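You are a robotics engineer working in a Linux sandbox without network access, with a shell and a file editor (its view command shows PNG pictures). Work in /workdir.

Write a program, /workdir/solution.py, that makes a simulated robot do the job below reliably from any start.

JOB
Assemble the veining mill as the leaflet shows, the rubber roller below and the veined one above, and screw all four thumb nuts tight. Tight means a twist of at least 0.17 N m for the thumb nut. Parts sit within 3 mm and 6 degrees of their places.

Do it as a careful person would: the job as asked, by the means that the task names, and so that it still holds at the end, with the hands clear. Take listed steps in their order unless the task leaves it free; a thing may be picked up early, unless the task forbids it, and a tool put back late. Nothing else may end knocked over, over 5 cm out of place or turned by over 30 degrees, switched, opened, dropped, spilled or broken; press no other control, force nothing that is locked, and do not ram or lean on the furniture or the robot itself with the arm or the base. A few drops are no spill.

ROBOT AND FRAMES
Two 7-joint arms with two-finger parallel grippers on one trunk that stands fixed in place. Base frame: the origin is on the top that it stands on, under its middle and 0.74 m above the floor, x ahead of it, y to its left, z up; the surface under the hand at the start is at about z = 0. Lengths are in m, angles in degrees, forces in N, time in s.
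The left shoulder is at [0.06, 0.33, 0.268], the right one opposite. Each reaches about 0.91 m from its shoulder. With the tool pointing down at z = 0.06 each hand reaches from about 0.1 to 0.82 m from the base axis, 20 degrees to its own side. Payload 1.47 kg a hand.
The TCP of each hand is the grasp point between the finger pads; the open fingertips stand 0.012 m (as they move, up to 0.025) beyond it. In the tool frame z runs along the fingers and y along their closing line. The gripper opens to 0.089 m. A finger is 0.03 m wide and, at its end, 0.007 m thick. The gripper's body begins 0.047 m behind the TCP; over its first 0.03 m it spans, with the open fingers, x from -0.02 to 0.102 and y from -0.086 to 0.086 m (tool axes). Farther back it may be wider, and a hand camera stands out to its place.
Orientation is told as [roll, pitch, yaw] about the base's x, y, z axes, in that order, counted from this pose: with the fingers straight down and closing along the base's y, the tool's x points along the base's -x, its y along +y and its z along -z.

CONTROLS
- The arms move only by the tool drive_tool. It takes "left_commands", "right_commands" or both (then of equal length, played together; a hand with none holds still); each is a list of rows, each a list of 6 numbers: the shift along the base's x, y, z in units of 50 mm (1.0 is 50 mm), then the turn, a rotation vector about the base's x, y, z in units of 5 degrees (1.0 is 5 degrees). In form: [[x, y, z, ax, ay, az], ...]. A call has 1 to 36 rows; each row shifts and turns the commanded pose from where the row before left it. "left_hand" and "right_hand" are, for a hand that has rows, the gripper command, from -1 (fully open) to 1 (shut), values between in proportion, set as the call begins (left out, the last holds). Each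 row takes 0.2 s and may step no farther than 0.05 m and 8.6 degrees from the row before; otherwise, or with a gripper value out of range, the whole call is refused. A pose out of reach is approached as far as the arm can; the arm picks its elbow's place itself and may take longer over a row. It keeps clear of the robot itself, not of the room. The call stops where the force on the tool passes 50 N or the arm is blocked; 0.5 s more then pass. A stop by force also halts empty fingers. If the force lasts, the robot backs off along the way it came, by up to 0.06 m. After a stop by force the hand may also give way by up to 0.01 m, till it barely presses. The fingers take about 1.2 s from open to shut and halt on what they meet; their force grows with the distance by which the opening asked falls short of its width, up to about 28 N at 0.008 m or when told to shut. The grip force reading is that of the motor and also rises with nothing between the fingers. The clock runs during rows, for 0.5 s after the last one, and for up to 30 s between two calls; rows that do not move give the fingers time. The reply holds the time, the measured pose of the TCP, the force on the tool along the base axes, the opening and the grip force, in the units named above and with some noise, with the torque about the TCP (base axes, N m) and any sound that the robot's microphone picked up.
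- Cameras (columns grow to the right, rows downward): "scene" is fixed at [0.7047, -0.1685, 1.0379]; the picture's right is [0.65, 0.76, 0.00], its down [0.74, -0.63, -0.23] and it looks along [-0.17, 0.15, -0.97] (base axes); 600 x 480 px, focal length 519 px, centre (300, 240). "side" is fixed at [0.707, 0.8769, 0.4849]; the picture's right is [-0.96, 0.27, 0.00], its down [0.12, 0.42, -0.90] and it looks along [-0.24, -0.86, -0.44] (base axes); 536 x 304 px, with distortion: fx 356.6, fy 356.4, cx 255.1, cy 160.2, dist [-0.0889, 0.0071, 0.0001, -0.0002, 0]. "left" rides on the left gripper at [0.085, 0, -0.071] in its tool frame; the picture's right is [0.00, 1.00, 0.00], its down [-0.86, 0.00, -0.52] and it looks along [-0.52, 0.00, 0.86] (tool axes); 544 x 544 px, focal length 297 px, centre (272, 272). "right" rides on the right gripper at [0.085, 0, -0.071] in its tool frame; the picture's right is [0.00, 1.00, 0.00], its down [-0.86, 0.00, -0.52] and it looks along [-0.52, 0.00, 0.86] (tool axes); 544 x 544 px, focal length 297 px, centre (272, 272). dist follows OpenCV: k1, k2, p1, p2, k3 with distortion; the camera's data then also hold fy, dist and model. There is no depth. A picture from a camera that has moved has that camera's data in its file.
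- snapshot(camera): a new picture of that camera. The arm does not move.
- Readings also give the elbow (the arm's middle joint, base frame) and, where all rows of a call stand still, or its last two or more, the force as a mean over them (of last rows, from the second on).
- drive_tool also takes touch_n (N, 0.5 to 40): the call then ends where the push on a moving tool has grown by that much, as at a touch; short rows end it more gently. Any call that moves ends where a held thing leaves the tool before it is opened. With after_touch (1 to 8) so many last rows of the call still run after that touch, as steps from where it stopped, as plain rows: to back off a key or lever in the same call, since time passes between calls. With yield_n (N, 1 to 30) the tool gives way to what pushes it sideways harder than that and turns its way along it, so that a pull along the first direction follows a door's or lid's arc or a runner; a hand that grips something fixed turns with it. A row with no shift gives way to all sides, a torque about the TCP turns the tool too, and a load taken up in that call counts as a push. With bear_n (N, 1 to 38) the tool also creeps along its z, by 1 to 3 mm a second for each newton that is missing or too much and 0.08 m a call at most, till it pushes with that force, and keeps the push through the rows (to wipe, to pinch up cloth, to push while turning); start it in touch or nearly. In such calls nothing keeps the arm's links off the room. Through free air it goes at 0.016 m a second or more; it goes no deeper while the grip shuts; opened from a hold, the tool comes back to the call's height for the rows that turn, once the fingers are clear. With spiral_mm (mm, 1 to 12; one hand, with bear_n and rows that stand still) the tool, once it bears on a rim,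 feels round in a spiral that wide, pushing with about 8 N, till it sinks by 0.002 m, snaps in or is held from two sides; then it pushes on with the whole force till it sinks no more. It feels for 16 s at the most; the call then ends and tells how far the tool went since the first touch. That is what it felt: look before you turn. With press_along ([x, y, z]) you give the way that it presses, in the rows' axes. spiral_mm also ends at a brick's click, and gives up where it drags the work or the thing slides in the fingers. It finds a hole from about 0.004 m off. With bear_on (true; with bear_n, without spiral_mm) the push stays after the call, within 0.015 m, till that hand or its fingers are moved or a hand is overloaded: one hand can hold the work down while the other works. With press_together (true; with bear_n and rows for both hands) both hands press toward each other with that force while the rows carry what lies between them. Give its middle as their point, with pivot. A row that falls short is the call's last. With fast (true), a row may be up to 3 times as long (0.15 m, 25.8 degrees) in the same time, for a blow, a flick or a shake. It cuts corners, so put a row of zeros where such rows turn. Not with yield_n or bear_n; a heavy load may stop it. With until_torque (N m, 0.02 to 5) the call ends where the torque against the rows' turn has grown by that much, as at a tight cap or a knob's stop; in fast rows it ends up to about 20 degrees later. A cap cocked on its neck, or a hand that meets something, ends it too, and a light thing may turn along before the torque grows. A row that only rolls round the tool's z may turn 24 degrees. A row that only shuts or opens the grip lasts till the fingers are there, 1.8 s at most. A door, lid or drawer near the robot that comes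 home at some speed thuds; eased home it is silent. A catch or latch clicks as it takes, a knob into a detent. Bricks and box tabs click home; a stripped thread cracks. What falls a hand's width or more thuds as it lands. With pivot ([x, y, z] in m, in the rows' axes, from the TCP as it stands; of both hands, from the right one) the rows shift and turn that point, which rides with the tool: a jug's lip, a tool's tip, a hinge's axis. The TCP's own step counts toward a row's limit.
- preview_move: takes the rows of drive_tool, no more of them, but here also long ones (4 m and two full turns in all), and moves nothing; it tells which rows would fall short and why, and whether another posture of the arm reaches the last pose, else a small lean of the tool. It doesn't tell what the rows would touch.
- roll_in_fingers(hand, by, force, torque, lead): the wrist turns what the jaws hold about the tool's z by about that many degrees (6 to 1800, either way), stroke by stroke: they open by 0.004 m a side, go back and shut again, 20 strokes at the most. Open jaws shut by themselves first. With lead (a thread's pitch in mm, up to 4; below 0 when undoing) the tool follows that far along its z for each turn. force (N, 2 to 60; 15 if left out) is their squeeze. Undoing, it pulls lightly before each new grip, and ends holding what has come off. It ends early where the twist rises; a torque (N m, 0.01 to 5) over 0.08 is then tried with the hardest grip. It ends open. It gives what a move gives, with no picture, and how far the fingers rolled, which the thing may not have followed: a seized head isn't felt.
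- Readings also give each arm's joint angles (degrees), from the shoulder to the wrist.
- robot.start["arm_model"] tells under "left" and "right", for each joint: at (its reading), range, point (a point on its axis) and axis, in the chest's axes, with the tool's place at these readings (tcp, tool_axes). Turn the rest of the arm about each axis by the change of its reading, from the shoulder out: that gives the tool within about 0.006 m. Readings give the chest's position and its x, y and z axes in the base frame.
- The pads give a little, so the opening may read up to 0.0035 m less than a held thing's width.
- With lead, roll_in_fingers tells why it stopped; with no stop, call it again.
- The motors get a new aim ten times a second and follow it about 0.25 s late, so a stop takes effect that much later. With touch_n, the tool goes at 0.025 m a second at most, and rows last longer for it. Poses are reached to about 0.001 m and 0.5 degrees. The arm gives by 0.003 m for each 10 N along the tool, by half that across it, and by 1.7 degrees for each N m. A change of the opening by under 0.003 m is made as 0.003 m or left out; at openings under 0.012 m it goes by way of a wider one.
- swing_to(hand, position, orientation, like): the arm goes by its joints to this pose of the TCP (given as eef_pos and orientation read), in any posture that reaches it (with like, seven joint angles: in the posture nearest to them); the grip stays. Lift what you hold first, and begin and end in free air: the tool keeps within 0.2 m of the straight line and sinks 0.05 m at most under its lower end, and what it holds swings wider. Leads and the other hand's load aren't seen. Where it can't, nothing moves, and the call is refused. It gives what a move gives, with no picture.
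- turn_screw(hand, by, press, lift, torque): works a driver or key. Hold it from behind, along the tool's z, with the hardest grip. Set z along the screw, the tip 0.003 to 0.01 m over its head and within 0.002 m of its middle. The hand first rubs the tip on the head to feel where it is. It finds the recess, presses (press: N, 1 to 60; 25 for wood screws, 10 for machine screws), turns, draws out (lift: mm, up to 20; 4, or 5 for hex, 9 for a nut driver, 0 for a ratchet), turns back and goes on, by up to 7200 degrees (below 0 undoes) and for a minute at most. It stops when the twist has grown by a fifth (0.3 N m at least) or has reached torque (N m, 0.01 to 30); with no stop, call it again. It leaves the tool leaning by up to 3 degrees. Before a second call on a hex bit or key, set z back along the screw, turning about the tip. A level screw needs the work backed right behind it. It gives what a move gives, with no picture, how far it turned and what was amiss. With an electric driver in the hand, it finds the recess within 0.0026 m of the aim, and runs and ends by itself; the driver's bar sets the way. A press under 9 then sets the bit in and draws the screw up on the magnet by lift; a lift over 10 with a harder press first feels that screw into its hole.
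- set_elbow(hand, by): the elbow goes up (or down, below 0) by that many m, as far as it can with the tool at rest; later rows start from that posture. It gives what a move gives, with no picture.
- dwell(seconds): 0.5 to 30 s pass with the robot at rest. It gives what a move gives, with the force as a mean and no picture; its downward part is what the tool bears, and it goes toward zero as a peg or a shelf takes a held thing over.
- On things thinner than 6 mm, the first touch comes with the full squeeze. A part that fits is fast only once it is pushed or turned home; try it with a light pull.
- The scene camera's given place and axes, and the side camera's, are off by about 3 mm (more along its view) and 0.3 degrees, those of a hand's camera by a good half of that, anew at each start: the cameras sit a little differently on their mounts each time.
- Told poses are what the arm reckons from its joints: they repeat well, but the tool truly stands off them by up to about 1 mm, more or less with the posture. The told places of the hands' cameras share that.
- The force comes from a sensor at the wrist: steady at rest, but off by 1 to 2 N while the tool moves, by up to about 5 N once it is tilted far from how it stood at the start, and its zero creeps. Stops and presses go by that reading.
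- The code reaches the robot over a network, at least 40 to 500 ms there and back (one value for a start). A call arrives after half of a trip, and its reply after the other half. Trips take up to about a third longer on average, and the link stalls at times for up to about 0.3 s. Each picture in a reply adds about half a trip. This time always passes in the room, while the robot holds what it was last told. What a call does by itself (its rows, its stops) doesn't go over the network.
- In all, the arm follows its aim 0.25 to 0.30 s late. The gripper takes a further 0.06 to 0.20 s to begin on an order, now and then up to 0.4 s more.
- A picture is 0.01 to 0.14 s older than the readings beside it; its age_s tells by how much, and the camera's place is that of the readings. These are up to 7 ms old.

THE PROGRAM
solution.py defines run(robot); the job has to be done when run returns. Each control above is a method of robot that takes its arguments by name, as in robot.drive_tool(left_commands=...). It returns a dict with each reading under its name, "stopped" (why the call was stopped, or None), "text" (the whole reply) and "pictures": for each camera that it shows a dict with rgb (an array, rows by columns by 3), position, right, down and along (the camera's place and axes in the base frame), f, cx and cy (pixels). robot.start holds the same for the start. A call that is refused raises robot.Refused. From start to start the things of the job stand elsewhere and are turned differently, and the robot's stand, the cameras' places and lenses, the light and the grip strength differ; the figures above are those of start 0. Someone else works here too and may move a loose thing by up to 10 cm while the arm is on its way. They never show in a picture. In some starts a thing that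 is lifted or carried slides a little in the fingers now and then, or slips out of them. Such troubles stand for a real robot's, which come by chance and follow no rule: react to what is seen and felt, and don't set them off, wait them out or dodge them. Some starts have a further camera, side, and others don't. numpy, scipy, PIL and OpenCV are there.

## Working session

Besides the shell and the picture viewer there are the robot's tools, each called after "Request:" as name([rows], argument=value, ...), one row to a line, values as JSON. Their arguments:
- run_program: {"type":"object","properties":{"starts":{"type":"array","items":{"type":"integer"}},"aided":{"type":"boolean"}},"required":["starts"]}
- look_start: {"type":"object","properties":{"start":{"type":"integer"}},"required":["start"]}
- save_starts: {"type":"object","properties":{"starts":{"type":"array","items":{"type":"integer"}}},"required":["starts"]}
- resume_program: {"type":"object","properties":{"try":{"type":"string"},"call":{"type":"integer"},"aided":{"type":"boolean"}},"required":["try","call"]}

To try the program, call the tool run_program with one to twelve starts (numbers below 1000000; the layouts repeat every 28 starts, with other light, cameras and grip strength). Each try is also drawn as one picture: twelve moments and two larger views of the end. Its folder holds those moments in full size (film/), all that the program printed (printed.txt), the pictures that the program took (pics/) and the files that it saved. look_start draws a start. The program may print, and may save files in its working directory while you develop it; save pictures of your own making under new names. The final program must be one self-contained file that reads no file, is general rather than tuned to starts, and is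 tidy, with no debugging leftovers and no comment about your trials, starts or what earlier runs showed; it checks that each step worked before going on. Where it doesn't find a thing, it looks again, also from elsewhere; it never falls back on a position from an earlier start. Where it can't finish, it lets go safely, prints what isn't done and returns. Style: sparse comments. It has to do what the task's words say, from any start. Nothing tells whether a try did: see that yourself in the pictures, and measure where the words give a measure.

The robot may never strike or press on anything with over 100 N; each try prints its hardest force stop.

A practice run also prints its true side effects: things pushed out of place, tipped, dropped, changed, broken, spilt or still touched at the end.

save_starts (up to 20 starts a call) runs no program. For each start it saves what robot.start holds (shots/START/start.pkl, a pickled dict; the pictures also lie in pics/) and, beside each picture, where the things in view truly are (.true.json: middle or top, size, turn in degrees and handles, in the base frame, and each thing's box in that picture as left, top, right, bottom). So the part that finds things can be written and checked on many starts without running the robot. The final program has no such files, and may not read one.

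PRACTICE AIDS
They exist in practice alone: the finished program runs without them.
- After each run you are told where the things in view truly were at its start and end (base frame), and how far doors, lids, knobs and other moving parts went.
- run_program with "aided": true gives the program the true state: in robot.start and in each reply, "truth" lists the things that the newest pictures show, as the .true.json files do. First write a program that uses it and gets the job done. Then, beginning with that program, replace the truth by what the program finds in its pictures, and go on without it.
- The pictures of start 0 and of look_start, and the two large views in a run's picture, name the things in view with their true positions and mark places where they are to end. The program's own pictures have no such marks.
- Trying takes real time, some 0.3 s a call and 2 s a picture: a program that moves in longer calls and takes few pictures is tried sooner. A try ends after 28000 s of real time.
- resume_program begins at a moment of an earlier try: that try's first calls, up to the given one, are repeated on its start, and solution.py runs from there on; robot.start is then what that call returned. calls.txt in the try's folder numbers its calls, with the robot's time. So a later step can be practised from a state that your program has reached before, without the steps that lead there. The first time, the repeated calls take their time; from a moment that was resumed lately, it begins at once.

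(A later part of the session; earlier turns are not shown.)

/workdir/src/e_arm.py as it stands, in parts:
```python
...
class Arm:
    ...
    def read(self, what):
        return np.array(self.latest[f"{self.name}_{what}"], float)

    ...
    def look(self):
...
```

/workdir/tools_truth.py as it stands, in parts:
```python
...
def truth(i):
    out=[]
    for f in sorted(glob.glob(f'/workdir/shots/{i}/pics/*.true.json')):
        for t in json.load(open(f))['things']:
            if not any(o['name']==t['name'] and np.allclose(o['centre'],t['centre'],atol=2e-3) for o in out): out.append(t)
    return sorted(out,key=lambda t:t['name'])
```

```bash
cd /workdir && ls && cat src/a_geom.py src/b_shape.py src/c_view.py
```

```text
base.py
dev.py
exp.py
geo.py
m1.py
m2.py
mount9L.pkl
pics
runs
shots
solution.py
src
start0
t.py
tools_truth.py
v
"""Assembles the veining mill: finds the parts with the hand cameras, fits them by touch and tightens the nuts."""
import itertools

import cv2
import numpy as np
from scipy import ndimage
from scipy.spatial.transform import Rotation

MM = 0.001
X, Y, Z = np.eye(3)


# ---------------------------------------------------------------- poses (4 x 4 matrices)

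def unit(v):
    return v / (np.linalg.norm(v, axis=-1, keepdims=True) + 1e-12)


def shift(*xyz):
    T = np.eye(4)
    T[:3, 3] = np.ravel(xyz)
    return T


def turn(axis, degrees):
    return twist(np.r_[0, 0, 0, np.asarray(axis) * np.radians(degrees)])


def twist(v):
    T = shift(v[:3])
    T[:3, :3] = cv2.Rodrigues(np.asarray(v[3:], float))[0]
    return T


def untwist(T):
    return np.r_[T[:3, 3], Rotation.from_matrix(T[:3, :3]).as_rotvec()]


def inv(T):
    U = np.eye(4)
    U[:3, :3] = T[:3, :3].T
    U[:3, 3] = -T[:3, 3] @ T[:3, :3]
    return U


def apply(T, P):
    return P @ T[:3, :3].T + T[:3, 3]


def about(point, T):
    return shift(point) @ T @ shift(-np.asarray(point))


def angle(a, b):
    return np.degrees(np.arccos(np.clip(unit(a) @ unit(b), -1, 1)))


def align(a, b):
    """The smallest turn that takes direction a to direction b."""
    axis = np.cross(a, b)
    if np.linalg.norm(axis) < 1e-9:
        axis = np.cross(a, X if abs(a[0]) < 0.9 else Y)
    return turn(unit(axis), angle(a, b))


def heading(v):
    return np.degrees(np.arctan2(v[1], v[0]))


def apart(A, B):
    """Distance and angle between two poses."""
    d = untwist(inv(A) @ B)
    return np.linalg.norm(d[:3]), np.degrees(np.linalg.norm(d[3:]))


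def between(A, B, share):
    T = twist(np.r_[0, 0, 0, untwist(B @ inv(A))[3:] * share]) @ A
    T[:3, 3] = A[:3, 3] + share * (B[:3, 3] - A[:3, 3])
    return T


# ---------------------------------------------------------------- shapes (sizes in mm)

class Block:
    """A box, or with an axis the cylinder that fills it; a size is a range or a half width."""

    def __init__(self, x, y, z, axis=None, cut=False):
        self.lo, self.hi = np.array([(-s, s) if np.isscalar(s) else s for s in (x, y, z)], float).T * MM
        self.mid, self.half = (self.lo + self.hi) / 2, (self.hi - self.lo) / 2
        self.axis, self.cut = axis, cut
        if axis is not None:
            self.along, self.u, self.v = np.roll(np.eye(3), -axis, 0)
            self.radius, self.length = self.half @ self.u, self.half @ self.along

    def holds(self, P):
        d = P - self.mid
        if self.axis is None:
            return (np.abs(d) <= self.half).all(-1)
        return (np.abs(d @ self.along) <= self.length) & (np.hypot(d @ self.u, d @ self.v) <= self.radius)

    def ring(self, n):
        a = (np.arange(n)[:, None] + 0.5) * 2 * np.pi / n
        return np.cos(a) * self.u + np.sin(a) * self.v

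    def corners(self):
        if self.axis is None:
            return self.mid + self.half * np.array(list(itertools.product((-1, 1), repeat=3)))
        return np.vstack([self.mid + self.radius * self.ring(20) + s * self.length * self.along for s in (-1, 1)])

    def edges(self, step):
        """Points and tangents wherever this block may give the shape an edge."""
        if self.axis is None:
            for a, u, v in (np.roll(np.eye(3), k, 0) for k in range(3)):
                for i, j in itertools.product((-1, 1), repeat=2):
                    yield line(self.mid + self.half * (i * u + j * v), a, self.half @ a, step)
            return
        ring = self.ring(max(10, round(2 * np.pi * self.radius / step)))
        for s in (-1, 1):
            yield self.mid + self.radius * ring + s * self.length * self.along, np.cross(self.along, ring)
            if self.cut:
                yield line(self.mid + s * self.radius * self.u, self.along, self.length, step)


def line(mid, along, half, step):
    n = max(1, round(2 * half / step))
    return mid + ((np.arange(n)[:, None] + 0.5) * 2 / n - 1) * half * along, np.tile(along, (n, 1))


class Shape:
    def __init__(self, blocks, step=2.0, cell=0.5):
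        self.blocks, self.step, self.cell = blocks, step * MM, cell * MM
        self.solids = [b for b in blocks if not b.cut]
        self.hull = np.vstack([b.corners() for b in self.solids])
        self.lo, self.hi = np.min([b.lo for b in self.solids], 0), np.max([b.hi for b in self.solids], 0)
        self.mid, self.reach = (self.lo + self.hi) / 2, np.linalg.norm(self.hi - self.lo) / 2
        self.grid = None
        P, T = (np.vstack(a) for a in zip(*(e for b in blocks for e in b.edges(self.step))))
        u = unit(np.cross(T, np.eye(3)[np.abs(T).argmin(1)]))
        a = (np.arange(16)[:, None, None] + 0.5) * np.pi / 8
        round_about = np.cos(a) * u + np.sin(a) * np.cross(T, u)
        free = ~self.holds(P + 0.2 * MM * round_about)
        count = free.sum(0)
        crease = (np.abs(count - 12) <= 1) | (np.abs(count - 4) <= 1)
        self.points, self.tangents, self.convex = P[crease], T[crease], count[crease] > 8
        self.outward = unit((round_about * free[..., None]).sum(0))[crease]

    def holds(self, P):
        inside = np.zeros(P.shape[:-1], bool)
        for b in self.blocks:
            inside = inside & ~b.holds(P) if b.cut else inside | b.holds(P)
        return inside

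    def hides(self, P, eye):
        """Whether the shape lies between these points and the eye."""
        if self.grid is None:
            axes = [np.arange(a - 0.5 * self.cell, b + 1.5 * self.cell, self.cell) for a, b in zip(self.lo, self.hi)]
            self.grid = self.holds(np.stack(np.meshgrid(*axes, indexing="ij"), -1).astype(np.float32))
        way = unit(eye - P).astype(np.float32)
        steps = np.cumsum(np.minimum(1.2 ** np.arange(60), 0.07 * self.reach / self.cell)).astype(np.float32)
        steps = steps[steps < 2 * self.reach / self.cell]
        at = ((P - self.lo) / self.cell + 1).astype(np.float32)
        index = [np.clip((at[:, k, None] + way[:, k, None] * steps).astype(int), 0, n - 1)
                 for k, n in enumerate(self.grid.shape)]
        return self.grid[tuple(index)].any(1)

    def outline(self, eye):
        """The edges seen from the eye: points, tangents, outward normals and which of them are contours."""
        sight = unit(eye - self.points)
        facing = (sight * self.outward).sum(1)
        aside = np.abs((sight * np.cross(self.tangents, self.outward)).sum(1))
        seen = np.where(self.convex, facing + aside > 0.02, facing - aside > 0.15)
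        found = [(self.points[seen], self.tangents[seen], self.outward[seen], (facing < aside)[seen])]
        for b in self.solids:
            if b.axis is not None:
                d = (eye - b.mid) * (1 - b.along)
                c = min(1.0, b.radius / np.linalg.norm(d))
                for s in (-1, 1):
                    n = c * unit(d) + s * np.sqrt(1 - c * c) * np.cross(b.along, unit(d))
                    P, T = line(b.mid + b.radius * n, b.along, b.length, self.step)
                    found.append((P, T, np.tile(n, (len(P), 1)), np.ones(len(P), bool)))
        P, T, N, contour = (np.concatenate(a) for a in zip(*found))
        seen = ~self.hides(P + N * self.cell, eye)
        return P[seen], T[seen], N[seen], contour[seen]


# ---------------------------------------------------------------- pictures and edge fitting

class View:
    """A picture with its camera. mount is a one-item list: the hand camera's measured offset from its told place."""

    def __init__(self, picture, mount, screens=()):
        self.rgb, self.f = np.ascontiguousarray(picture["rgb"]), picture["f"]
        self.centre = np.array([picture["cx"], picture["cy"]]) - 0.5
        if "dist" in picture:
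            K = np.array([[self.f, 0, self.centre[0]], [0, picture.get("fy", self.f), self.centre[1]], [0, 0, 1]])
            self.rgb = cv2.undistort(self.rgb, K, np.array(picture["dist"], float), None, K * [[1], [self.f / K[1, 1]], [1]])
            self.centre[1] *= self.f / K[1, 1]
        self.told = shift(picture["position"])
        axes = np.array([picture[k] for k in ("right", "down", "along")]).T
        self.told[:3, :3] = Rotation.from_matrix(axes).as_matrix()
        self.mount, self.screens = mount, list(screens)
        self.size = np.array(self.rgb.shape[1::-1])
        logs = np.log(cv2.GaussianBlur(self.rgb.astype(np.float32), (0, 0), 0.6) + 25)
        self.tones = cv2.transform(logs, np.array([[0.3, 0.5, 0.2], [0.7, -0.7, 0], [0.35, 0.35, -0.7]], np.float32))

    @property
    def pose(self):
        return self.told @ self.mount[0]

    @property
    def eye(self):
        return self.pose[:3, 3]

    def project(self, P):
        C = apply(inv(self.pose), P)
        return self.centre + self.f * C[..., :2] / np.maximum(C[..., 2:], 1e-3)

    def rays(self, uv):
        d = (np.asarray(uv) - self.centre) / self.f
        return np.concatenate([d, np.ones(d.shape[:-1] + (1,))], -1) @ self.pose[:3, :3].T

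    def ground(self, uv, z):
        d = self.rays(uv)
        return self.eye + d * ((z - self.eye[2]) / np.minimum(d[..., 2:], -1e-3))

    def sees(self, P, screens=(), border=4):
        """Whether the points are in the picture and behind none of the boxes (pose, low corner, high corner)."""
        uv = self.project(P)
        seen = ((uv > border) & (uv < self.size - 1 - border)).all(-1)
        for T, lo, hi in self.screens + list(screens):
            U = inv(T)
            start = apply(U, P)
            way = apply(U, self.eye) - start + 1e-12
            a, b = (lo - start) / way, (hi - start) / way
            enter, leave = np.minimum(a, b).max(-1), np.maximum(a, b).min(-1)
            seen &= ~((enter < leave) & (enter < 1) & (leave > 0.004))
        return seen


def sample(image, uv):
    uv = uv.astype(np.float32)
    return cv2.remap(image, uv[..., 0], uv[..., 1], cv2.INTER_LINEAR, borderMode=cv2.BORDER_REPLICATE)


class Edges:
    """The brightness and colour steps that a view shows across the edges of a shape at a pose."""

    def __init__(self, view, shape, pose, reach, screens=()):
        P, T, N, contour = shape.outline(apply(inv(pose), view.eye))
        P, T, N = apply(pose, P), T @ pose[:3, :3].T, N @ pose[:3, :3].T
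        plane = np.cross(T, unit(P - view.eye))
        keep = view.sees(P, screens) & (np.linalg.norm(plane, axis=1) > 0.25)
        self.count = keep.sum()
        if not self.count:
            return
        P, N, plane = P[keep], N[keep], plane[keep]
        self.weight = np.linalg.norm(plane, axis=1) * np.where(contour[keep], 1.0, 0.6)
        self.points, self.contour = P, contour[keep]
        plane *= np.where((plane * N).sum(1, keepdims=True) < 0, -1, 1)
        camera = view.pose
        C, local = apply(inv(camera), P), plane @ camera[:3, :3]
        self.uv, self.normal = view.project(P), unit(local[:, :2])
        local *= (view.f / C[:, 2] / np.linalg.norm(local[:, :2], axis=1))[:, None]
        pull = local @ camera[:3, :3].T
        self.by_pose = np.hstack([pull, np.cross(P - apply(pose, shape.mid), pull)])
        self.by_mount = -np.hstack([local, np.cross(C, local)])
        offsets = np.arange(-2 * reach - 3, 2 * reach + 4) / 2
        uv = self.uv[:, None] + offsets[:, None] * self.normal[:, None]
        side = self.normal[:, None, ::-1] * (1, -1) * 1.2
        rows = [sample(view.tones, uv + s * side) for s in (-1, 0, 1)]
        mean = sum(rows) / 3
        step = np.linalg.norm(mean[:, 2:] - mean[:, :-2], axis=2)
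        askew = np.linalg.norm(rows[2] - rows[0], axis=2)[:, 1:-1] / 2.4
        before, here, after = step[:, :-2], step[:, 1:-1], step[:, 2:]
        peak = (here > before) & (here >= after)
        self.offsets = offsets[2:-2] + 0.25 * np.where(peak, (after - before) / (2 * here - before - after + 1e-9), 0)
        clean = np.maximum(here - 1.2 * askew[:, 1:-1], 0)
        self.strength = peak * clean ** 2 / (clean ** 2 + 0.035 ** 2) * (0.6 + 0.4 * clean / (clean + 0.1))

    def match(self, moved, sigma):
        """For edges that have moved by so many pixels: where the steps draw them, and how firmly."""
        w = self.strength * np.exp(-0.5 * ((self.offsets - moved[:, None]) / sigma) ** 2)
        total = w.sum(1)
        return (w * self.offsets).sum(1) / (total + 1e-9), total / (total + 0.25) * self.weight, w.max(1)


def fit(shape, pose, views, reaches=(6, 3, 2), slack=(0.02, 0.5), screens=(), mount_slack=None):
    """Moves the pose till the shape's edges lie on those in the views; returns it with a score from 0 to 1.

    slack says how far the pose may be off (m and rad, in all or for each base axis).
    With mount_slack the camera's offset on the hand is measured as well.
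    """
    slack = np.r_[slack[0] * np.ones(3), slack[1] * np.ones(3)]
    if mount_slack:
        slack = np.r_[slack, np.repeat(mount_slack, 3)]
    gone, score = np.zeros(len(slack)), 0.0
    for reach in reaches:
        sets = [e for e in (Edges(v, shape, pose, reach, screens) for v in views) if e.count]
        if sum(e.count for e in sets) < 8:
            return pose, 0.0
        if mount_slack:
            gone[6:] = untwist(views[0].mount[0])
        slopes = [np.hstack([e.by_pose, e.by_mount])[:, :len(slack)] for e in sets]
        J, step = np.vstack(slopes), np.zeros(len(slack))
        for sigma in np.maximum(reach * np.array([0.6, 0.5, 0.4, 0.33, 0.3]), 0.6):
            aim, w, _ = (np.concatenate(a) for a in zip(*(e.match(s @ step, sigma) for e, s in zip(sets, slopes))))
            w = w / (2 * sigma) ** 2
            step = np.linalg.solve(J.T @ (J * w[:, None]) + np.diag(slack ** -2), J.T @ (w * aim) - gone / slack ** 2)
        gone += step
        pose = about(apply(pose, shape.mid), twist(step[:6])) @ pose
        if mount_slack:
            views[0].mount[0] = views[0].mount[0] @ twist(step[6:])
        score = np.average(np.concatenate([e.match(s @ step, 0.9)[2] for e, s in zip(sets, slopes)]),
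                           weights=np.concatenate([e.weight for e in sets]))
    return pose, score
```

```bash
cd /workdir && cat src/e_arm.py exp.py dev.py m1.py m2.py tools_truth.py
```

```text
# ---------------------------------------------------------------- arms

OPEN = 0.089
DOWN = turn(Y, 180)
CAMERA = shift(0.085, 0, -0.071) @ turn(Y, -31.25) @ turn(Z, 90)


def tool_pose(position, yaw, lean=0.0):
    return shift(position) @ turn(Z, yaw) @ turn(Y, lean) @ DOWN


def tip_reach(width):
    """How far the fingertips stand beyond the TCP; the fingers swing on links."""
    return 0.025 - 0.0507 + np.sqrt(0.0507 ** 2 - (width / 2 - 0.0105) ** 2)


def finger_boxes(width):
    """Pad, backing and knuckle of both fingers, as (low corner, high corner) in the tool frame."""
    base = np.array([0, width / 2, tip_reach(width)])
    parts = np.array([[(-15, 0, -39), (15, 6.5, 0)], [(-8, 6, -40), (8, 13, -8)], [(-13, 1, -55), (13, 18, -39)]]) * MM + base
    return np.concatenate([parts, np.sort(parts * (1, -1, 1), axis=1)])


class Arm:
    def __init__(self, robot, name, latest):
        self.robot, self.name, self.latest = robot, name, latest
        self.model = {k: np.array(v, float) for k, v in robot.start["arm_model"][name].items()}
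        self.chest = np.array(robot.start["chest position"])
        self.shoulder = self.chest + self.model["point"][0]
        self.mount = [np.eye(4)]
        self.aim = self.pose

    def read(self, what):
        return np.array(self.latest[f"{self.name}_{what}"], float)

    @property
    def pose(self):
        T = shift(self.read("eef_pos"))
        T[:3, :3] = Rotation.from_euler("xyz", self.read("orientation"), degrees=True).as_matrix()
        return T @ DOWN

    @property
    def width(self):
        return float(self.read("gripper_width"))

    def chain(self, joints):
        """The joints' points and axes and the tool's pose at these joint angles."""
        m, T, points, axes = self.model, shift(self.chest), [], []
        for point, axis, change in zip(m["point"], unit(m["axis"]), joints - m["at"]):
            points.append(apply(T, point))
            axes.append(T[:3, :3] @ axis)
            step = turn(axis, change)
            step[:3, 3] = point - step[:3, :3] @ point
            T = T @ step
        tool = shift(m["tcp"])
        tool[:3, :3] = m["tool_axes"].T
        return np.array(points), np.array(axes), T @ tool

    def posture(self, T, twists=(0, 14, -14)):
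        """Joint angles for a tool pose with the elbow upright, or None where it is out of reach."""
        wrist = T[:3, 3] - 0.2 * T[:3, 2]
        free = [0, 1, 3, 4, 5, 6]
        for arm_twist in twists:
            q = np.array([np.sign(self.model["axis"][0, 2]) * heading(wrist - self.shoulder), 10, arm_twist, 110, 0, 60, 0])
            _, axes, now = self.chain(q)
            q[6] = np.degrees(untwist(T @ inv(now))[3:] @ axes[6])
            for _ in range(25):
                points, axes, now = self.chain(q)
                miss = np.r_[T[:3, 3] - now[:3, 3], 0.3 * untwist(T @ inv(now))[3:]]
                if np.linalg.norm(miss) < 3e-4:
                    break
                J = np.vstack([np.cross(axes, now[:3, 3] - points).T, 0.3 * axes.T])[:, free]
                step = np.linalg.solve(J.T @ J + 1e-4 * np.eye(6), J.T @ miss)
                q[free] += np.degrees(step * min(1, 0.4 / np.abs(step).max()))
            else:
                return None
            q[6] = (q[6] + 180) % 360 - 180
            if (q > self.model["range"][:, 0] + 4).all() and (q < self.model["range"][:, 1] - 4).all() and q[3] > 25:
                return q
        return None

    def call(self, control, **arguments):
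        self.latest.clear()
        self.latest.update(getattr(self.robot, control)(**arguments))
        return self.latest

    def drive(self, path, width=None, still=0, **options):
        """Plays the poses as rows; returns why it stopped early, or None."""
        rows, before = [], self.aim
        for T in list(path) + [path[-1] if len(path) else self.aim] * still:
            rows.append(np.r_[(T[:3, 3] - before[:3, 3]) / 0.05, np.degrees(untwist(T @ inv(before))[3:]) / 5].tolist())
            before = T
        if width is not None:
            options[f"{self.name}_hand"] = float(np.clip(1 - 2 * width / OPEN, -1, 1))
        for k in range(0, len(rows), 36):
            stopped = self.call("drive_tool", **{f"{self.name}_commands": rows[k:k + 36]}, **options)["stopped"]
            if stopped:
                break
        self.aim = self.pose if stopped or "bear_n" in options else before
        return stopped

    def go(self, *targets, pace=0.04, **options):
        """Straight moves from the commanded pose through the targets."""
        path, before = [], self.aim
        for T in targets:
            length, degrees = apart(before, T)
            n = max(1, int(np.ceil(max(length / pace, degrees / 7.5) - 1e-6)))
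            path += [between(before, T, (k + 1) / n) for k in range(n)]
            before = T
        return self.drive(path, **options)

    def grip(self, width):
        return self.drive([], width, still=1)

    def swing(self, T, joints):
        orientation = Rotation.from_matrix((T @ inv(DOWN))[:3, :3]).as_euler("xyz", degrees=True)
        stopped = self.call("swing_to", hand=self.name, position=T[:3, 3].tolist(), orientation=orientation.tolist(),
                            like=joints.tolist())["stopped"]
        self.aim = self.pose if stopped else T
        return stopped

    def look(self):
        picture = self.call("snapshot", camera=self.name)["pictures"][self.name]
        T = self.pose
        screens = [(T, lo - 1.5 * MM, hi + 1.5 * MM) for lo, hi in finger_boxes(self.width)]
        screens.append((T, np.array([-0.02, -0.09, -0.15]), np.array([0.03, 0.09, -0.042])))
        view = View(picture, self.mount, screens)
        view.tool, view.width = T, self.width
        return view

import pickle
def run(robot):
    latest=dict(robot.start); L,R=Arm(robot,'left',latest),Arm(robot,'right',latest); rec=[]; log=open('log.txt','w')
    truth=list(robot.start['truth'])
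    def snap(a,tag):
        a.look(); p=dict(latest['pictures'][a.name]); p['rgb']=cv2.imencode('.png',p['rgb'])[1]
        rec.append(dict(hand=a.name,tag=tag,pic=p,tool=a.pose,width=a.width,truth=latest.get('truth'),clock=latest['clock']))
        for t in latest.get('truth') or []:
            if not any(o['name']==t['name'] and np.allclose(o['centre'],t['centre'],atol=0.02) for o in truth): truth.append(t)
    def sw(a,T):
        q=a.posture(T)
        if q is None: print('no ik',T[:3,3],file=log); return False
        try: s=a.swing(T,q)
        except robot.Refused as e: print('refused',e,file=log); return False
        print(a.name,T[:3,3].round(3),q.round(0),a.read('joint angles'),s,latest['clock'],file=log); return True
    def cam(p,yaw,lean):
        T=tool_pose(np.zeros(3),yaw,lean); return shift(np.array(p)-(T@CAMERA)[:3,3])@T
    F=np.array([0.425,0.02,0.0])
    sw(R,tool_pose([0.38,-0.3,0.3],180))
    def close(a,ts):
        for t in ts:
            c=np.array(t['centre']); z=0.17 if np.linalg.norm(c[:2]-F[:2])<0.2 else 0.1+0.03*(t['size'][0]>0.05)
            if a.aim[2,3]<0.17: a.go(shift(0,0,0.17-a.aim[2,3])@a.aim)
            ys=(90,180,270) if a is L else (270,180,90)
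            if abs((a.read('joint angles')[6]))>1 and a.read('joint angles')[6]>0: ys=ys[::-1]
            if not sw(a,tool_pose([c[0],c[1],0.2],ys[0])): continue
            a.go(tool_pose([c[0],c[1],z],ys[0])); snap(a,('close',t['name'],t['centre']))
            for y0,y1 in zip(ys,ys[1:]):
                a.drive([tool_pose([c[0],c[1],z],y) for y in np.linspace(y0,y1,6)[1:]]); snap(a,('close',t['name'],t['centre']))
    rng=np.random.default_rng(int(robot.start['left_eef_pos'][0]*1e4))
    def choose(side):
        ts=[t for t in truth if (t['centre'][1]>-0.03)==side]
        odd=[t for t in ts if (t['tilt']>8 or 'roller' in t['name'])]; rest=[t for t in ts if t not in odd]
        return odd+[rest[i] for i in rng.permutation(len(rest))[:3 if side else 1]]
    for x,y in ((0.43,0.40),(0.61,0.40),(0.61,0.24),(0.43,0.24),(0.43,0.08),(0.61,0.08)):
        sw(L,cam([x,y,0.30],180,8)); snap(L,('survey',))
    for yaw in (90,180,270):
        sw(L,tool_pose(F+[0,0,0.2],yaw)); snap(L,('frame',))
    close(L,choose(True)); L.go(shift(0,0,0.1)@L.aim); sw(L,tool_pose([0.38,0.4,0.3],180))
    for x,y in ((0.43,-0.33),(0.61,-0.33),(0.61,-0.2),(0.43,-0.2),(0.43,-0.06),(0.61,-0.06)):
        sw(R,cam([x,y,0.30],180,8)); snap(R,('survey',))
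    for yaw in (90,180,270):
        sw(R,tool_pose(F+[0,0,0.2],yaw)); snap(R,('frame',))
    close(R,choose(False))
    pickle.dump(dict(rec=rec,truth=truth),open('rec.pkl','wb'))
import glob,json,pickle,time,sys,os
for f in sorted(glob.glob('/workdir/src/*.py')): exec(compile(open(f).read(),f,'exec'))
np.set_printoptions(precision=4,suppress=True,linewidth=170)
def loadpic(path):
    c=json.load(open(path.replace('.png','.json')))
    c['rgb']=cv2.imread(path)[:,:,::-1].copy(); return c
def overlay(v,items,size=400,pad=1.25,screens=(),dots=True):
    uv=np.vstack([v.project(apply(T,s.hull)) for s,T in items]); c=(uv.min(0)+uv.max(0))/2; h=max((uv.max(0)-uv.min(0)).max()/2*pad,15)
    k=size/(2*h); M=np.array([[k,0,size/2-k*c[0]],[0,k,size/2-k*c[1]]])
    im=cv2.warpAffine(v.rgb[:,:,::-1].copy(),M,(size,size),flags=cv2.INTER_CUBIC)
    for s,T in items:
        P,_,_,con=s.outline(apply(inv(T),v.eye)); P=apply(T,P); ok=v.sees(P,screens)
        if dots:
          for q,cn in zip(v.project(P[ok])*k+M[:,2],con[ok]): cv2.circle(im,(int(q[0]*8),int(q[1]*8)),8,(255,0,255) if cn else (0,255,0),-1,cv2.LINE_AA,3)
    return im
def sheet(ims,cols,name='v/a.png'):
    ims=list(ims)
    while len(ims)%cols: ims.append(ims[0]*0)
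    cv2.imwrite('/workdir/'+name,np.vstack([np.hstack(ims[i:i+cols]) for i in range(0,len(ims),cols)]))
def fit_dims(make,dims,pose,views,free=None,it=4,slack=(0.02,0.5),mount=None,screens=()):
    dims=dict(dims); free=free or list(dims)
    for k in range(it):
        sh=make(**dims); reach=[4,3,2,2,2,2][k]
        pose,sc=fit(sh,pose,views,(reach,2),slack,screens,mount)
        others=[make(**{**dims,n:dims[n]+1e-5}) for n in free]
        for o in others: o.grid=sh.grid
        Js=[];E=[]
        for v in views:
            e=Edges(v,sh,pose,reach,screens)
            if not e.count: continue
            cols=[]
            for o in others:
                P=apply(pose,o.outline(apply(inv(pose),v.eye))[0])
                j=((e.points[:,None]-P[None])**2).sum(2).argmin(1); d=P[j]-e.points; d[np.linalg.norm(d,axis=1)>1e-6]=0
                cols.append((d*e.by_pose[:,:3]).sum(1)/1e-5)
            Js.append(np.hstack([e.by_pose,e.by_mount*(mount is not None),np.array(cols).T])); E.append(e)
        J=np.vstack(Js); sl=np.r_[slack[0]*np.ones(3),slack[1]*np.ones(3),np.repeat(mount or (1e-6,1e-6),3),np.ones(len(free))*2]; st=np.zeros(len(sl))
        for sigma in (reach*.6,reach*.5,reach*.4,reach*.3):
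            aim,w,_=(np.concatenate(a) for a in zip(*(e.match(s@st,sigma) for e,s in zip(E,Js))))
            st=np.linalg.solve(J.T@(J*w[:,None])+np.diag(sl**-2.),J.T@(w*aim))
        pose=about(apply(pose,sh.mid),twist(st[:6]))@pose
        if mount: views[0].mount[0]=views[0].mount[0]@twist(st[6:12])
        for n,d in zip(free,st[12:]): dims[n]+=d
    print({k:round(float(v),2) for k,v in dims.items()},round(sc,3),pose[:3,3],Rotation.from_matrix(pose[:3,:3]).as_euler('xyz',degrees=True).round(2))
    return make(**dims),pose
from dev import *
def frame(bx=85,by=66,bh=10,px0=51,px1=67,py0=13,py1=34,ph=108,sx=59,sy=26,sr=3,sh=130,kx=15.5,ky0=36,ky1=54,kh=26,ix=12.5,iy0=39,iy1=51):
    B=[Block(bx,by,(0,bh))]
    for j in (-1,1):
        B+=[Block(kx,sorted((j*ky0,j*ky1)),(bh,kh)),Block(ix,sorted((j*iy0,j*iy1)),(bh,kh),cut=True)]
        for i in (-1,1):
            B+=[Block(sorted((i*px0,i*px1)),sorted((j*py0,j*py1)),(bh,ph)),Block((i*sx-sr,i*sx+sr),(j*sy-sr,j*sy+sr),(ph,sh),2)]
    return Shape(B,3,1.5)
import inspect
def defaults(f): return {k:v.default for k,v in inspect.signature(f).parameters.items()}
if __name__=='__main__':
    m=[np.eye(4)]
    V=[View(loadpic(f),m) for f in sorted(glob.glob('runs/005_start9/pics/*left.png'))[-7:]]
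    T=shift(0.425,0.020,0.009)@turn(Z,90)
    t=time.time()
    s,T=fit_dims(frame,defaults(frame),T,V,mount=(0.003,0.005),slack=((0.02,0.02,1e-5),0.5),it=5); print(time.time()-t,untwist(m[0]))
    pickle.dump(m,open('mount9L.pkl','wb'))
    sheet([overlay(v,[(s,T)],750,1.05) for v in (V[0],V[2],V[3],V[5])],2)
from dev import *
from m1 import defaults
m=pickle.load(open('mount9L.pkl','rb'))
def bearing(h,x,fx,y,cy,r1=None,r0=None,z0=0,z1=0):
    B=[Block(x,cy,(0,h)),Block((fx,x),y,(0,h)),Block((-x,-fx),y,(0,h))]
    if r1: B.append(Block(x,r1,(h+z1-r1,h+z1+r1),0,True))
    if r0: B.append(Block(x,r0,(z0-r0,z0+r0),0,True))
    return B
def bot(h=26,x=12,fx=8.5,y=18,cy=13,r1=6.8,z1=0): return Shape(bearing(h,x,fx,y,cy,r1,z1=z1),1.5)
def mid(h=42,x=12,fx=8.5,y=18,cy=13,r1=6.8,r0=6.8,z0=0,z1=0): return Shape(bearing(h,x,fx,y,cy,r1,r0,z0,z1),1.5)
def top(h=16,x=12,fx=8.5,y=18,cy=13,r0=6.8,pr=2.7,ph=22,z0=0): return Shape(bearing(h,x,fx,y,cy,None,r0,z0)+[Block(pr,pr,(h,ph),2)],1.5)
def pad(r=8.5,h=11,ri=3.2): return Shape([Block(r,r,(0,h),2),Block(ri,ri,(0,h),2,True)],1.5)
def bar(x=9,y=36,h=9,hy=26,r=3.5): return Shape([Block(x,y,(0,h))]+[Block(r,(s*hy-r,s*hy+r),(0,h),2,True) for s in (-1,1)],1.5)
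def nut(r=12,h=15,h0=4,rh=7,ri=3): return Shape([Block(r,r,(h0,h),2),Block(rh,rh,(0,h0),2),Block(ri,ri,(0,h),2,True)],1.5)
def feed(x=29,y=20,z0=44,z1=48,h=53,rx=26,sx=12,sy=5): return Shape([Block(x,y,(z0,z1)),Block((rx,x),y,(z1,h)),Block((-x,-rx),y,(z1,h)),Block(sx,sy,(0,z0))],1.5)
fs=sorted(glob.glob('runs/007_start9/pics/*left.png'))[1:]
fr=sorted(glob.glob('runs/008_start9/pics/*right.png'))[1:]
items=[(bot,0.439,0.237,-143),(mid,0.448,0.376,9),(top,0.451,0.322,-141),(pad,0.537,0.171,0),(bar,0.598,0.178,157),(nut,0.597,0.313,0),(feed,0.603,0.037,-101)]
ims=[]
for k,(mk,x,y,a) in enumerate(items):
    V=[View(loadpic(f),m) for f in fs[k*6:k*6+(3 if mk is pad else 5)]]
    s,T=fit_dims(mk,defaults(mk),shift(x,y,0.009)@turn(Z,a),V,slack=((0.02,0.02,0.0003),(1e-3,1e-3,0.5)))
    ims.append(overlay(V[1],[(s,T)],300))
for k,j in enumerate((0,1,2,4,5,3,6)):
    mk=items[j][0]; z=[0.036,0.048,0.036,0.036,0.040,0.036,0.068][k]
    H=np.array([0.45,0.1,0.3]); Rr=turn(X,-50); V=[]
    for f,R in zip(fr[k*4:k*4+4],[turn(Z,90),turn(Z,178),Rr@turn(Z,178),Rr@turn(Z,90)]):
        v=View(loadpic(f),[np.eye(4)]); v.told=inv(shift(H)@R)@v.told; V.append(v)
    T=shift(0,0,0.009-z)@turn(Z,90); s=mk(); w=s.hi[0]
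    scr=[(np.eye(4),np.array([-0.015,a,-0.024]),np.array([0.015,b,0.03])) for a,b in ((w+0.0003,w+0.007),(-w-0.007,-w-0.0003))]
    for v in V:
        U,_=fit(s,T,[v],(12,8,4,2),(0.002,0.02),scr); v.told=T@inv(U)@v.told
    s,T=fit_dims(mk,defaults(mk),T,V,screens=scr)
    ims.append(overlay(V[{mid:1,nut:0,feed:0}.get(mk,2)],[(s,T)],300,screens=scr))
sheet(ims,7)
import json,glob,numpy as np
def truth(i):
    out=[]
    for f in sorted(glob.glob(f'/workdir/shots/{i}/pics/*.true.json')):
        for t in json.load(open(f))['things']:
            if not any(o['name']==t['name'] and np.allclose(o['centre'],t['centre'],atol=2e-3) for o in out): out.append(t)
    return sorted(out,key=lambda t:t['name'])
```

```bash
cd /workdir && python - <<'E'
s=open('src/e_arm.py').read()
s=s.replace("        self.latest.clear()\n","")
open('src/e_arm.py','w').write(s)
s=open('exp.py').read()
s=s.replace("a.look(); p=","latest['truth']=None; a.look(); p=")
open('exp.py','w').write(s)
E
cat src/a_geom.py src/b_shape.py src/c_view.py src/e_arm.py exp.py > solution.py; python -c "
from tools_truth import *
for t in truth(1): print(t)" | cut -c1-330
```

```text
{'name': 'bottom bearing', 'centre': [0.619, 0.334, 0.022], 'size': [0.024, 0.036, 0.026], 'yaw': -180.0, 'tilt': 0, 'foot_top_z': [0.009, 0.035], 'box': [277, 305, 305, 330]}
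{'name': 'bottom bearing', 'centre': [0.278, 0.266, 0.02], 'size': [0.024, 0.036, 0.026], 'yaw': 136.0, 'tilt': 23, 'foot_top_z': [0.0, 0.04], 'box': [205, 0, 247, 24]}
{'name': 'feed plate', 'centre': [0.626, -0.137, 0.036], 'size': [0.058, 0.04, 0.053], 'yaw': -62.0, 'tilt': 0, 'foot_top_z': [0.009, 0.062]}
{'name': 'feed plate', 'centre': [0.355, 0.265, 0.036], 'size': [0.058, 0.04, 0.053], 'yaw': 115.0, 'tilt': 0, 'foot_top_z': [0.009, 0.062], 'box': [175, 51, 261, 138]}
{'name': 'middle bearing', 'centre': [0.523, 0.379, 0.03], 'size': [0.024, 0.036, 0.042], 'yaw': 65.0, 'tilt': 0, 'foot_top_z': [0.009, 0.051], 'box': [313, 236, 351, 284]}
{'name': 'middle bearing', 'centre': [0.275, 0.339, 0.026], 'size': [0.024, 0.036, 0.042], 'yaw': 67.0, 'tilt': 20, 'foot_top_z': [0.0, 0.052], 'box': [284, 0, 320, 24]}
{'name': 'rubber roller', 'centre': [0.535, -0.245, 0.033], 'size': [0.144, 0.04, 0.04], 'yaw': 90.0, 'tilt': 0, 'foot_top_z': [0.013, 0.053]}
{'name': 'spring pad', 'centre': [0.382, 0.352, 0.015], 'size': [0.017, 0.017, 0.011], 'yaw': -80.0, 'tilt': 0, 'foot_top_z': [0.009, 0.02], 'box': [306, 117, 326, 138]}
{'name': 'spring pad', 'centre': [0.451, 0.339, 0.015], 'size': [0.017, 0.017, 0.011], 'yaw': 101.0, 'tilt': 0, 'foot_top_z': [0.009, 0.02], 'box': [291, 187, 308, 206]}
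{'name': 'thumb nut', 'centre': [0.455, 0.444, 0.012], 'size': [0.024, 0.024, 0.015], 'yaw': 176.0, 'tilt': 90, 'foot_top_z': [-0.004, 0.029], 'box': [383, 188, 404, 211]}
{'name': 'thumb nut', 'centre': [0.645, 0.038, 0.009], 'size': [0.024, 0.024, 0.015], 'yaw': 35.0, 'tilt': 19, 'foot_top_z': [-0.003, 0.022], 'box': [76, 319, 98, 334]}
{'name': 'top bearing', 'centre': [0.346, 0.434, 0.017], 'size': [0.024, 0.036, 0.022], 'yaw': -150.0, 'tilt': 20, 'foot_top_z': [0.0, 0.033], 'box': [380, 60, 430, 110]}
{'name': 'top bearing', 'centre': [0.611, 0.219, 0.02], 'size': [0.024, 0.036, 0.022], 'yaw': 171.0, 'tilt': 0, 'foot_top_z': [0.009, 0.031], 'box': [193, 299, 222, 322]}
{'name': 'veined roller', 'centre': [0.373, -0.303, 0.033], 'size': [0.167, 0.06, 0.06], 'yaw': 99.0, 'tilt': 10, 'foot_top_z': [-0.008, 0.074]}
{'name': 'yoke bar', 'centre': [0.518, 0.048, 0.014], 'size': [0.018, 0.072, 0.009], 'yaw': 172.0, 'tilt': 0, 'foot_top_z': [0.009, 0.018], 'box': [26, 238, 94, 261]}
{'name': 'yoke bar', 'centre': [0.298, 0.437, 0.012], 'size': [0.018, 0.072, 0.009], 'yaw': -12.0, 'tilt': 12, 'foot_top_z': [0.0, 0.024], 'box': [381, 0, 464, 45]}
```

Request:
run_program(starts=[29], aided=true)

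```text
start 29: the program ran to its end; ended at 156 s after 132 calls; force stops 0; side effects: none; picture: runs/011_start29/film.png
truly, at the start (base frame, m): feed plate middle [0.626, -0.137, 0.036], turned -62.0 degrees; bottom bearing middle [0.619, 0.334, 0.022], turned -180.0 degrees; middle bearing middle [0.523, 0.379, 0.03], turned 65.0 degrees; top bearing middle [0.346, 0.434, 0.017], turned -150.0 degrees; spring pad middle [0.382, 0.352, 0.015], turned -80.0 degrees; yoke bar middle [0.518, 0.048, 0.014], turned 172.0 degrees; feed plate middle [0.355, 0.265, 0.036], turned 115.0 degrees; bottom bearing middle [0.278, 0.266, 0.02], turned 136.0 degrees; middle bearing middle [0.275, 0.339, 0.026], turned 67.0 degrees; top bearing middle [0.611, 0.219, 0.02], turned 171.0 degrees; spring pad middle [0.451, 0.339, 0.015], turned 101.0 degrees; yoke bar middle [0.298, 0.437, 0.012], turned -12.0 degrees; rubber roller middle [0.535, -0.245, 0.033], turned 90.0 degrees; veined roller middle [0.373, -0.303, 0.033], turned 99.0 degrees; thumb nut middle [0.455, 0.444, 0.012], turned 176.0 degrees; thumb nut middle [0.645, 0.038, 0.009], turned 35.0 degrees
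truly, at the end (base frame, m): feed plate middle [0.626, -0.137, 0.036], turned -63.0 degrees; bottom bearing middle [0.619, 0.334, 0.022], turned -180.0 degrees; middle bearing middle [0.523, 0.379, 0.03], turned 65.0 degrees; top bearing middle [0.346, 0.434, 0.017], turned -150.0 degrees; spring pad middle [0.382, 0.352, 0.015], turned -80.0 degrees; yoke bar middle [0.518, 0.048, 0.014], turned 172.0 degrees; feed plate middle [0.355, 0.265, 0.036], turned 115.0 degrees; bottom bearing middle [0.278, 0.266, 0.02], turned 136.0 degrees; middle bearing middle [0.275, 0.339, 0.026], turned 67.0 degrees; top bearing middle [0.611, 0.219, 0.02], turned 171.0 degrees; spring pad middle [0.451, 0.339, 0.015], turned 101.0 degrees; yoke bar middle [0.298, 0.437, 0.012], turned -12.0 degrees; rubber roller middle [0.535, -0.245, 0.033], turned 90.0 degrees; veined roller middle [0.373, -0.303, 0.033], turned 99.0 degrees; thumb nut middle [0.455, 0.444, 0.012], turned 176.0 degrees; thumb nut middle [0.645, 0.038, 0.009], turned 35.0 degrees
```

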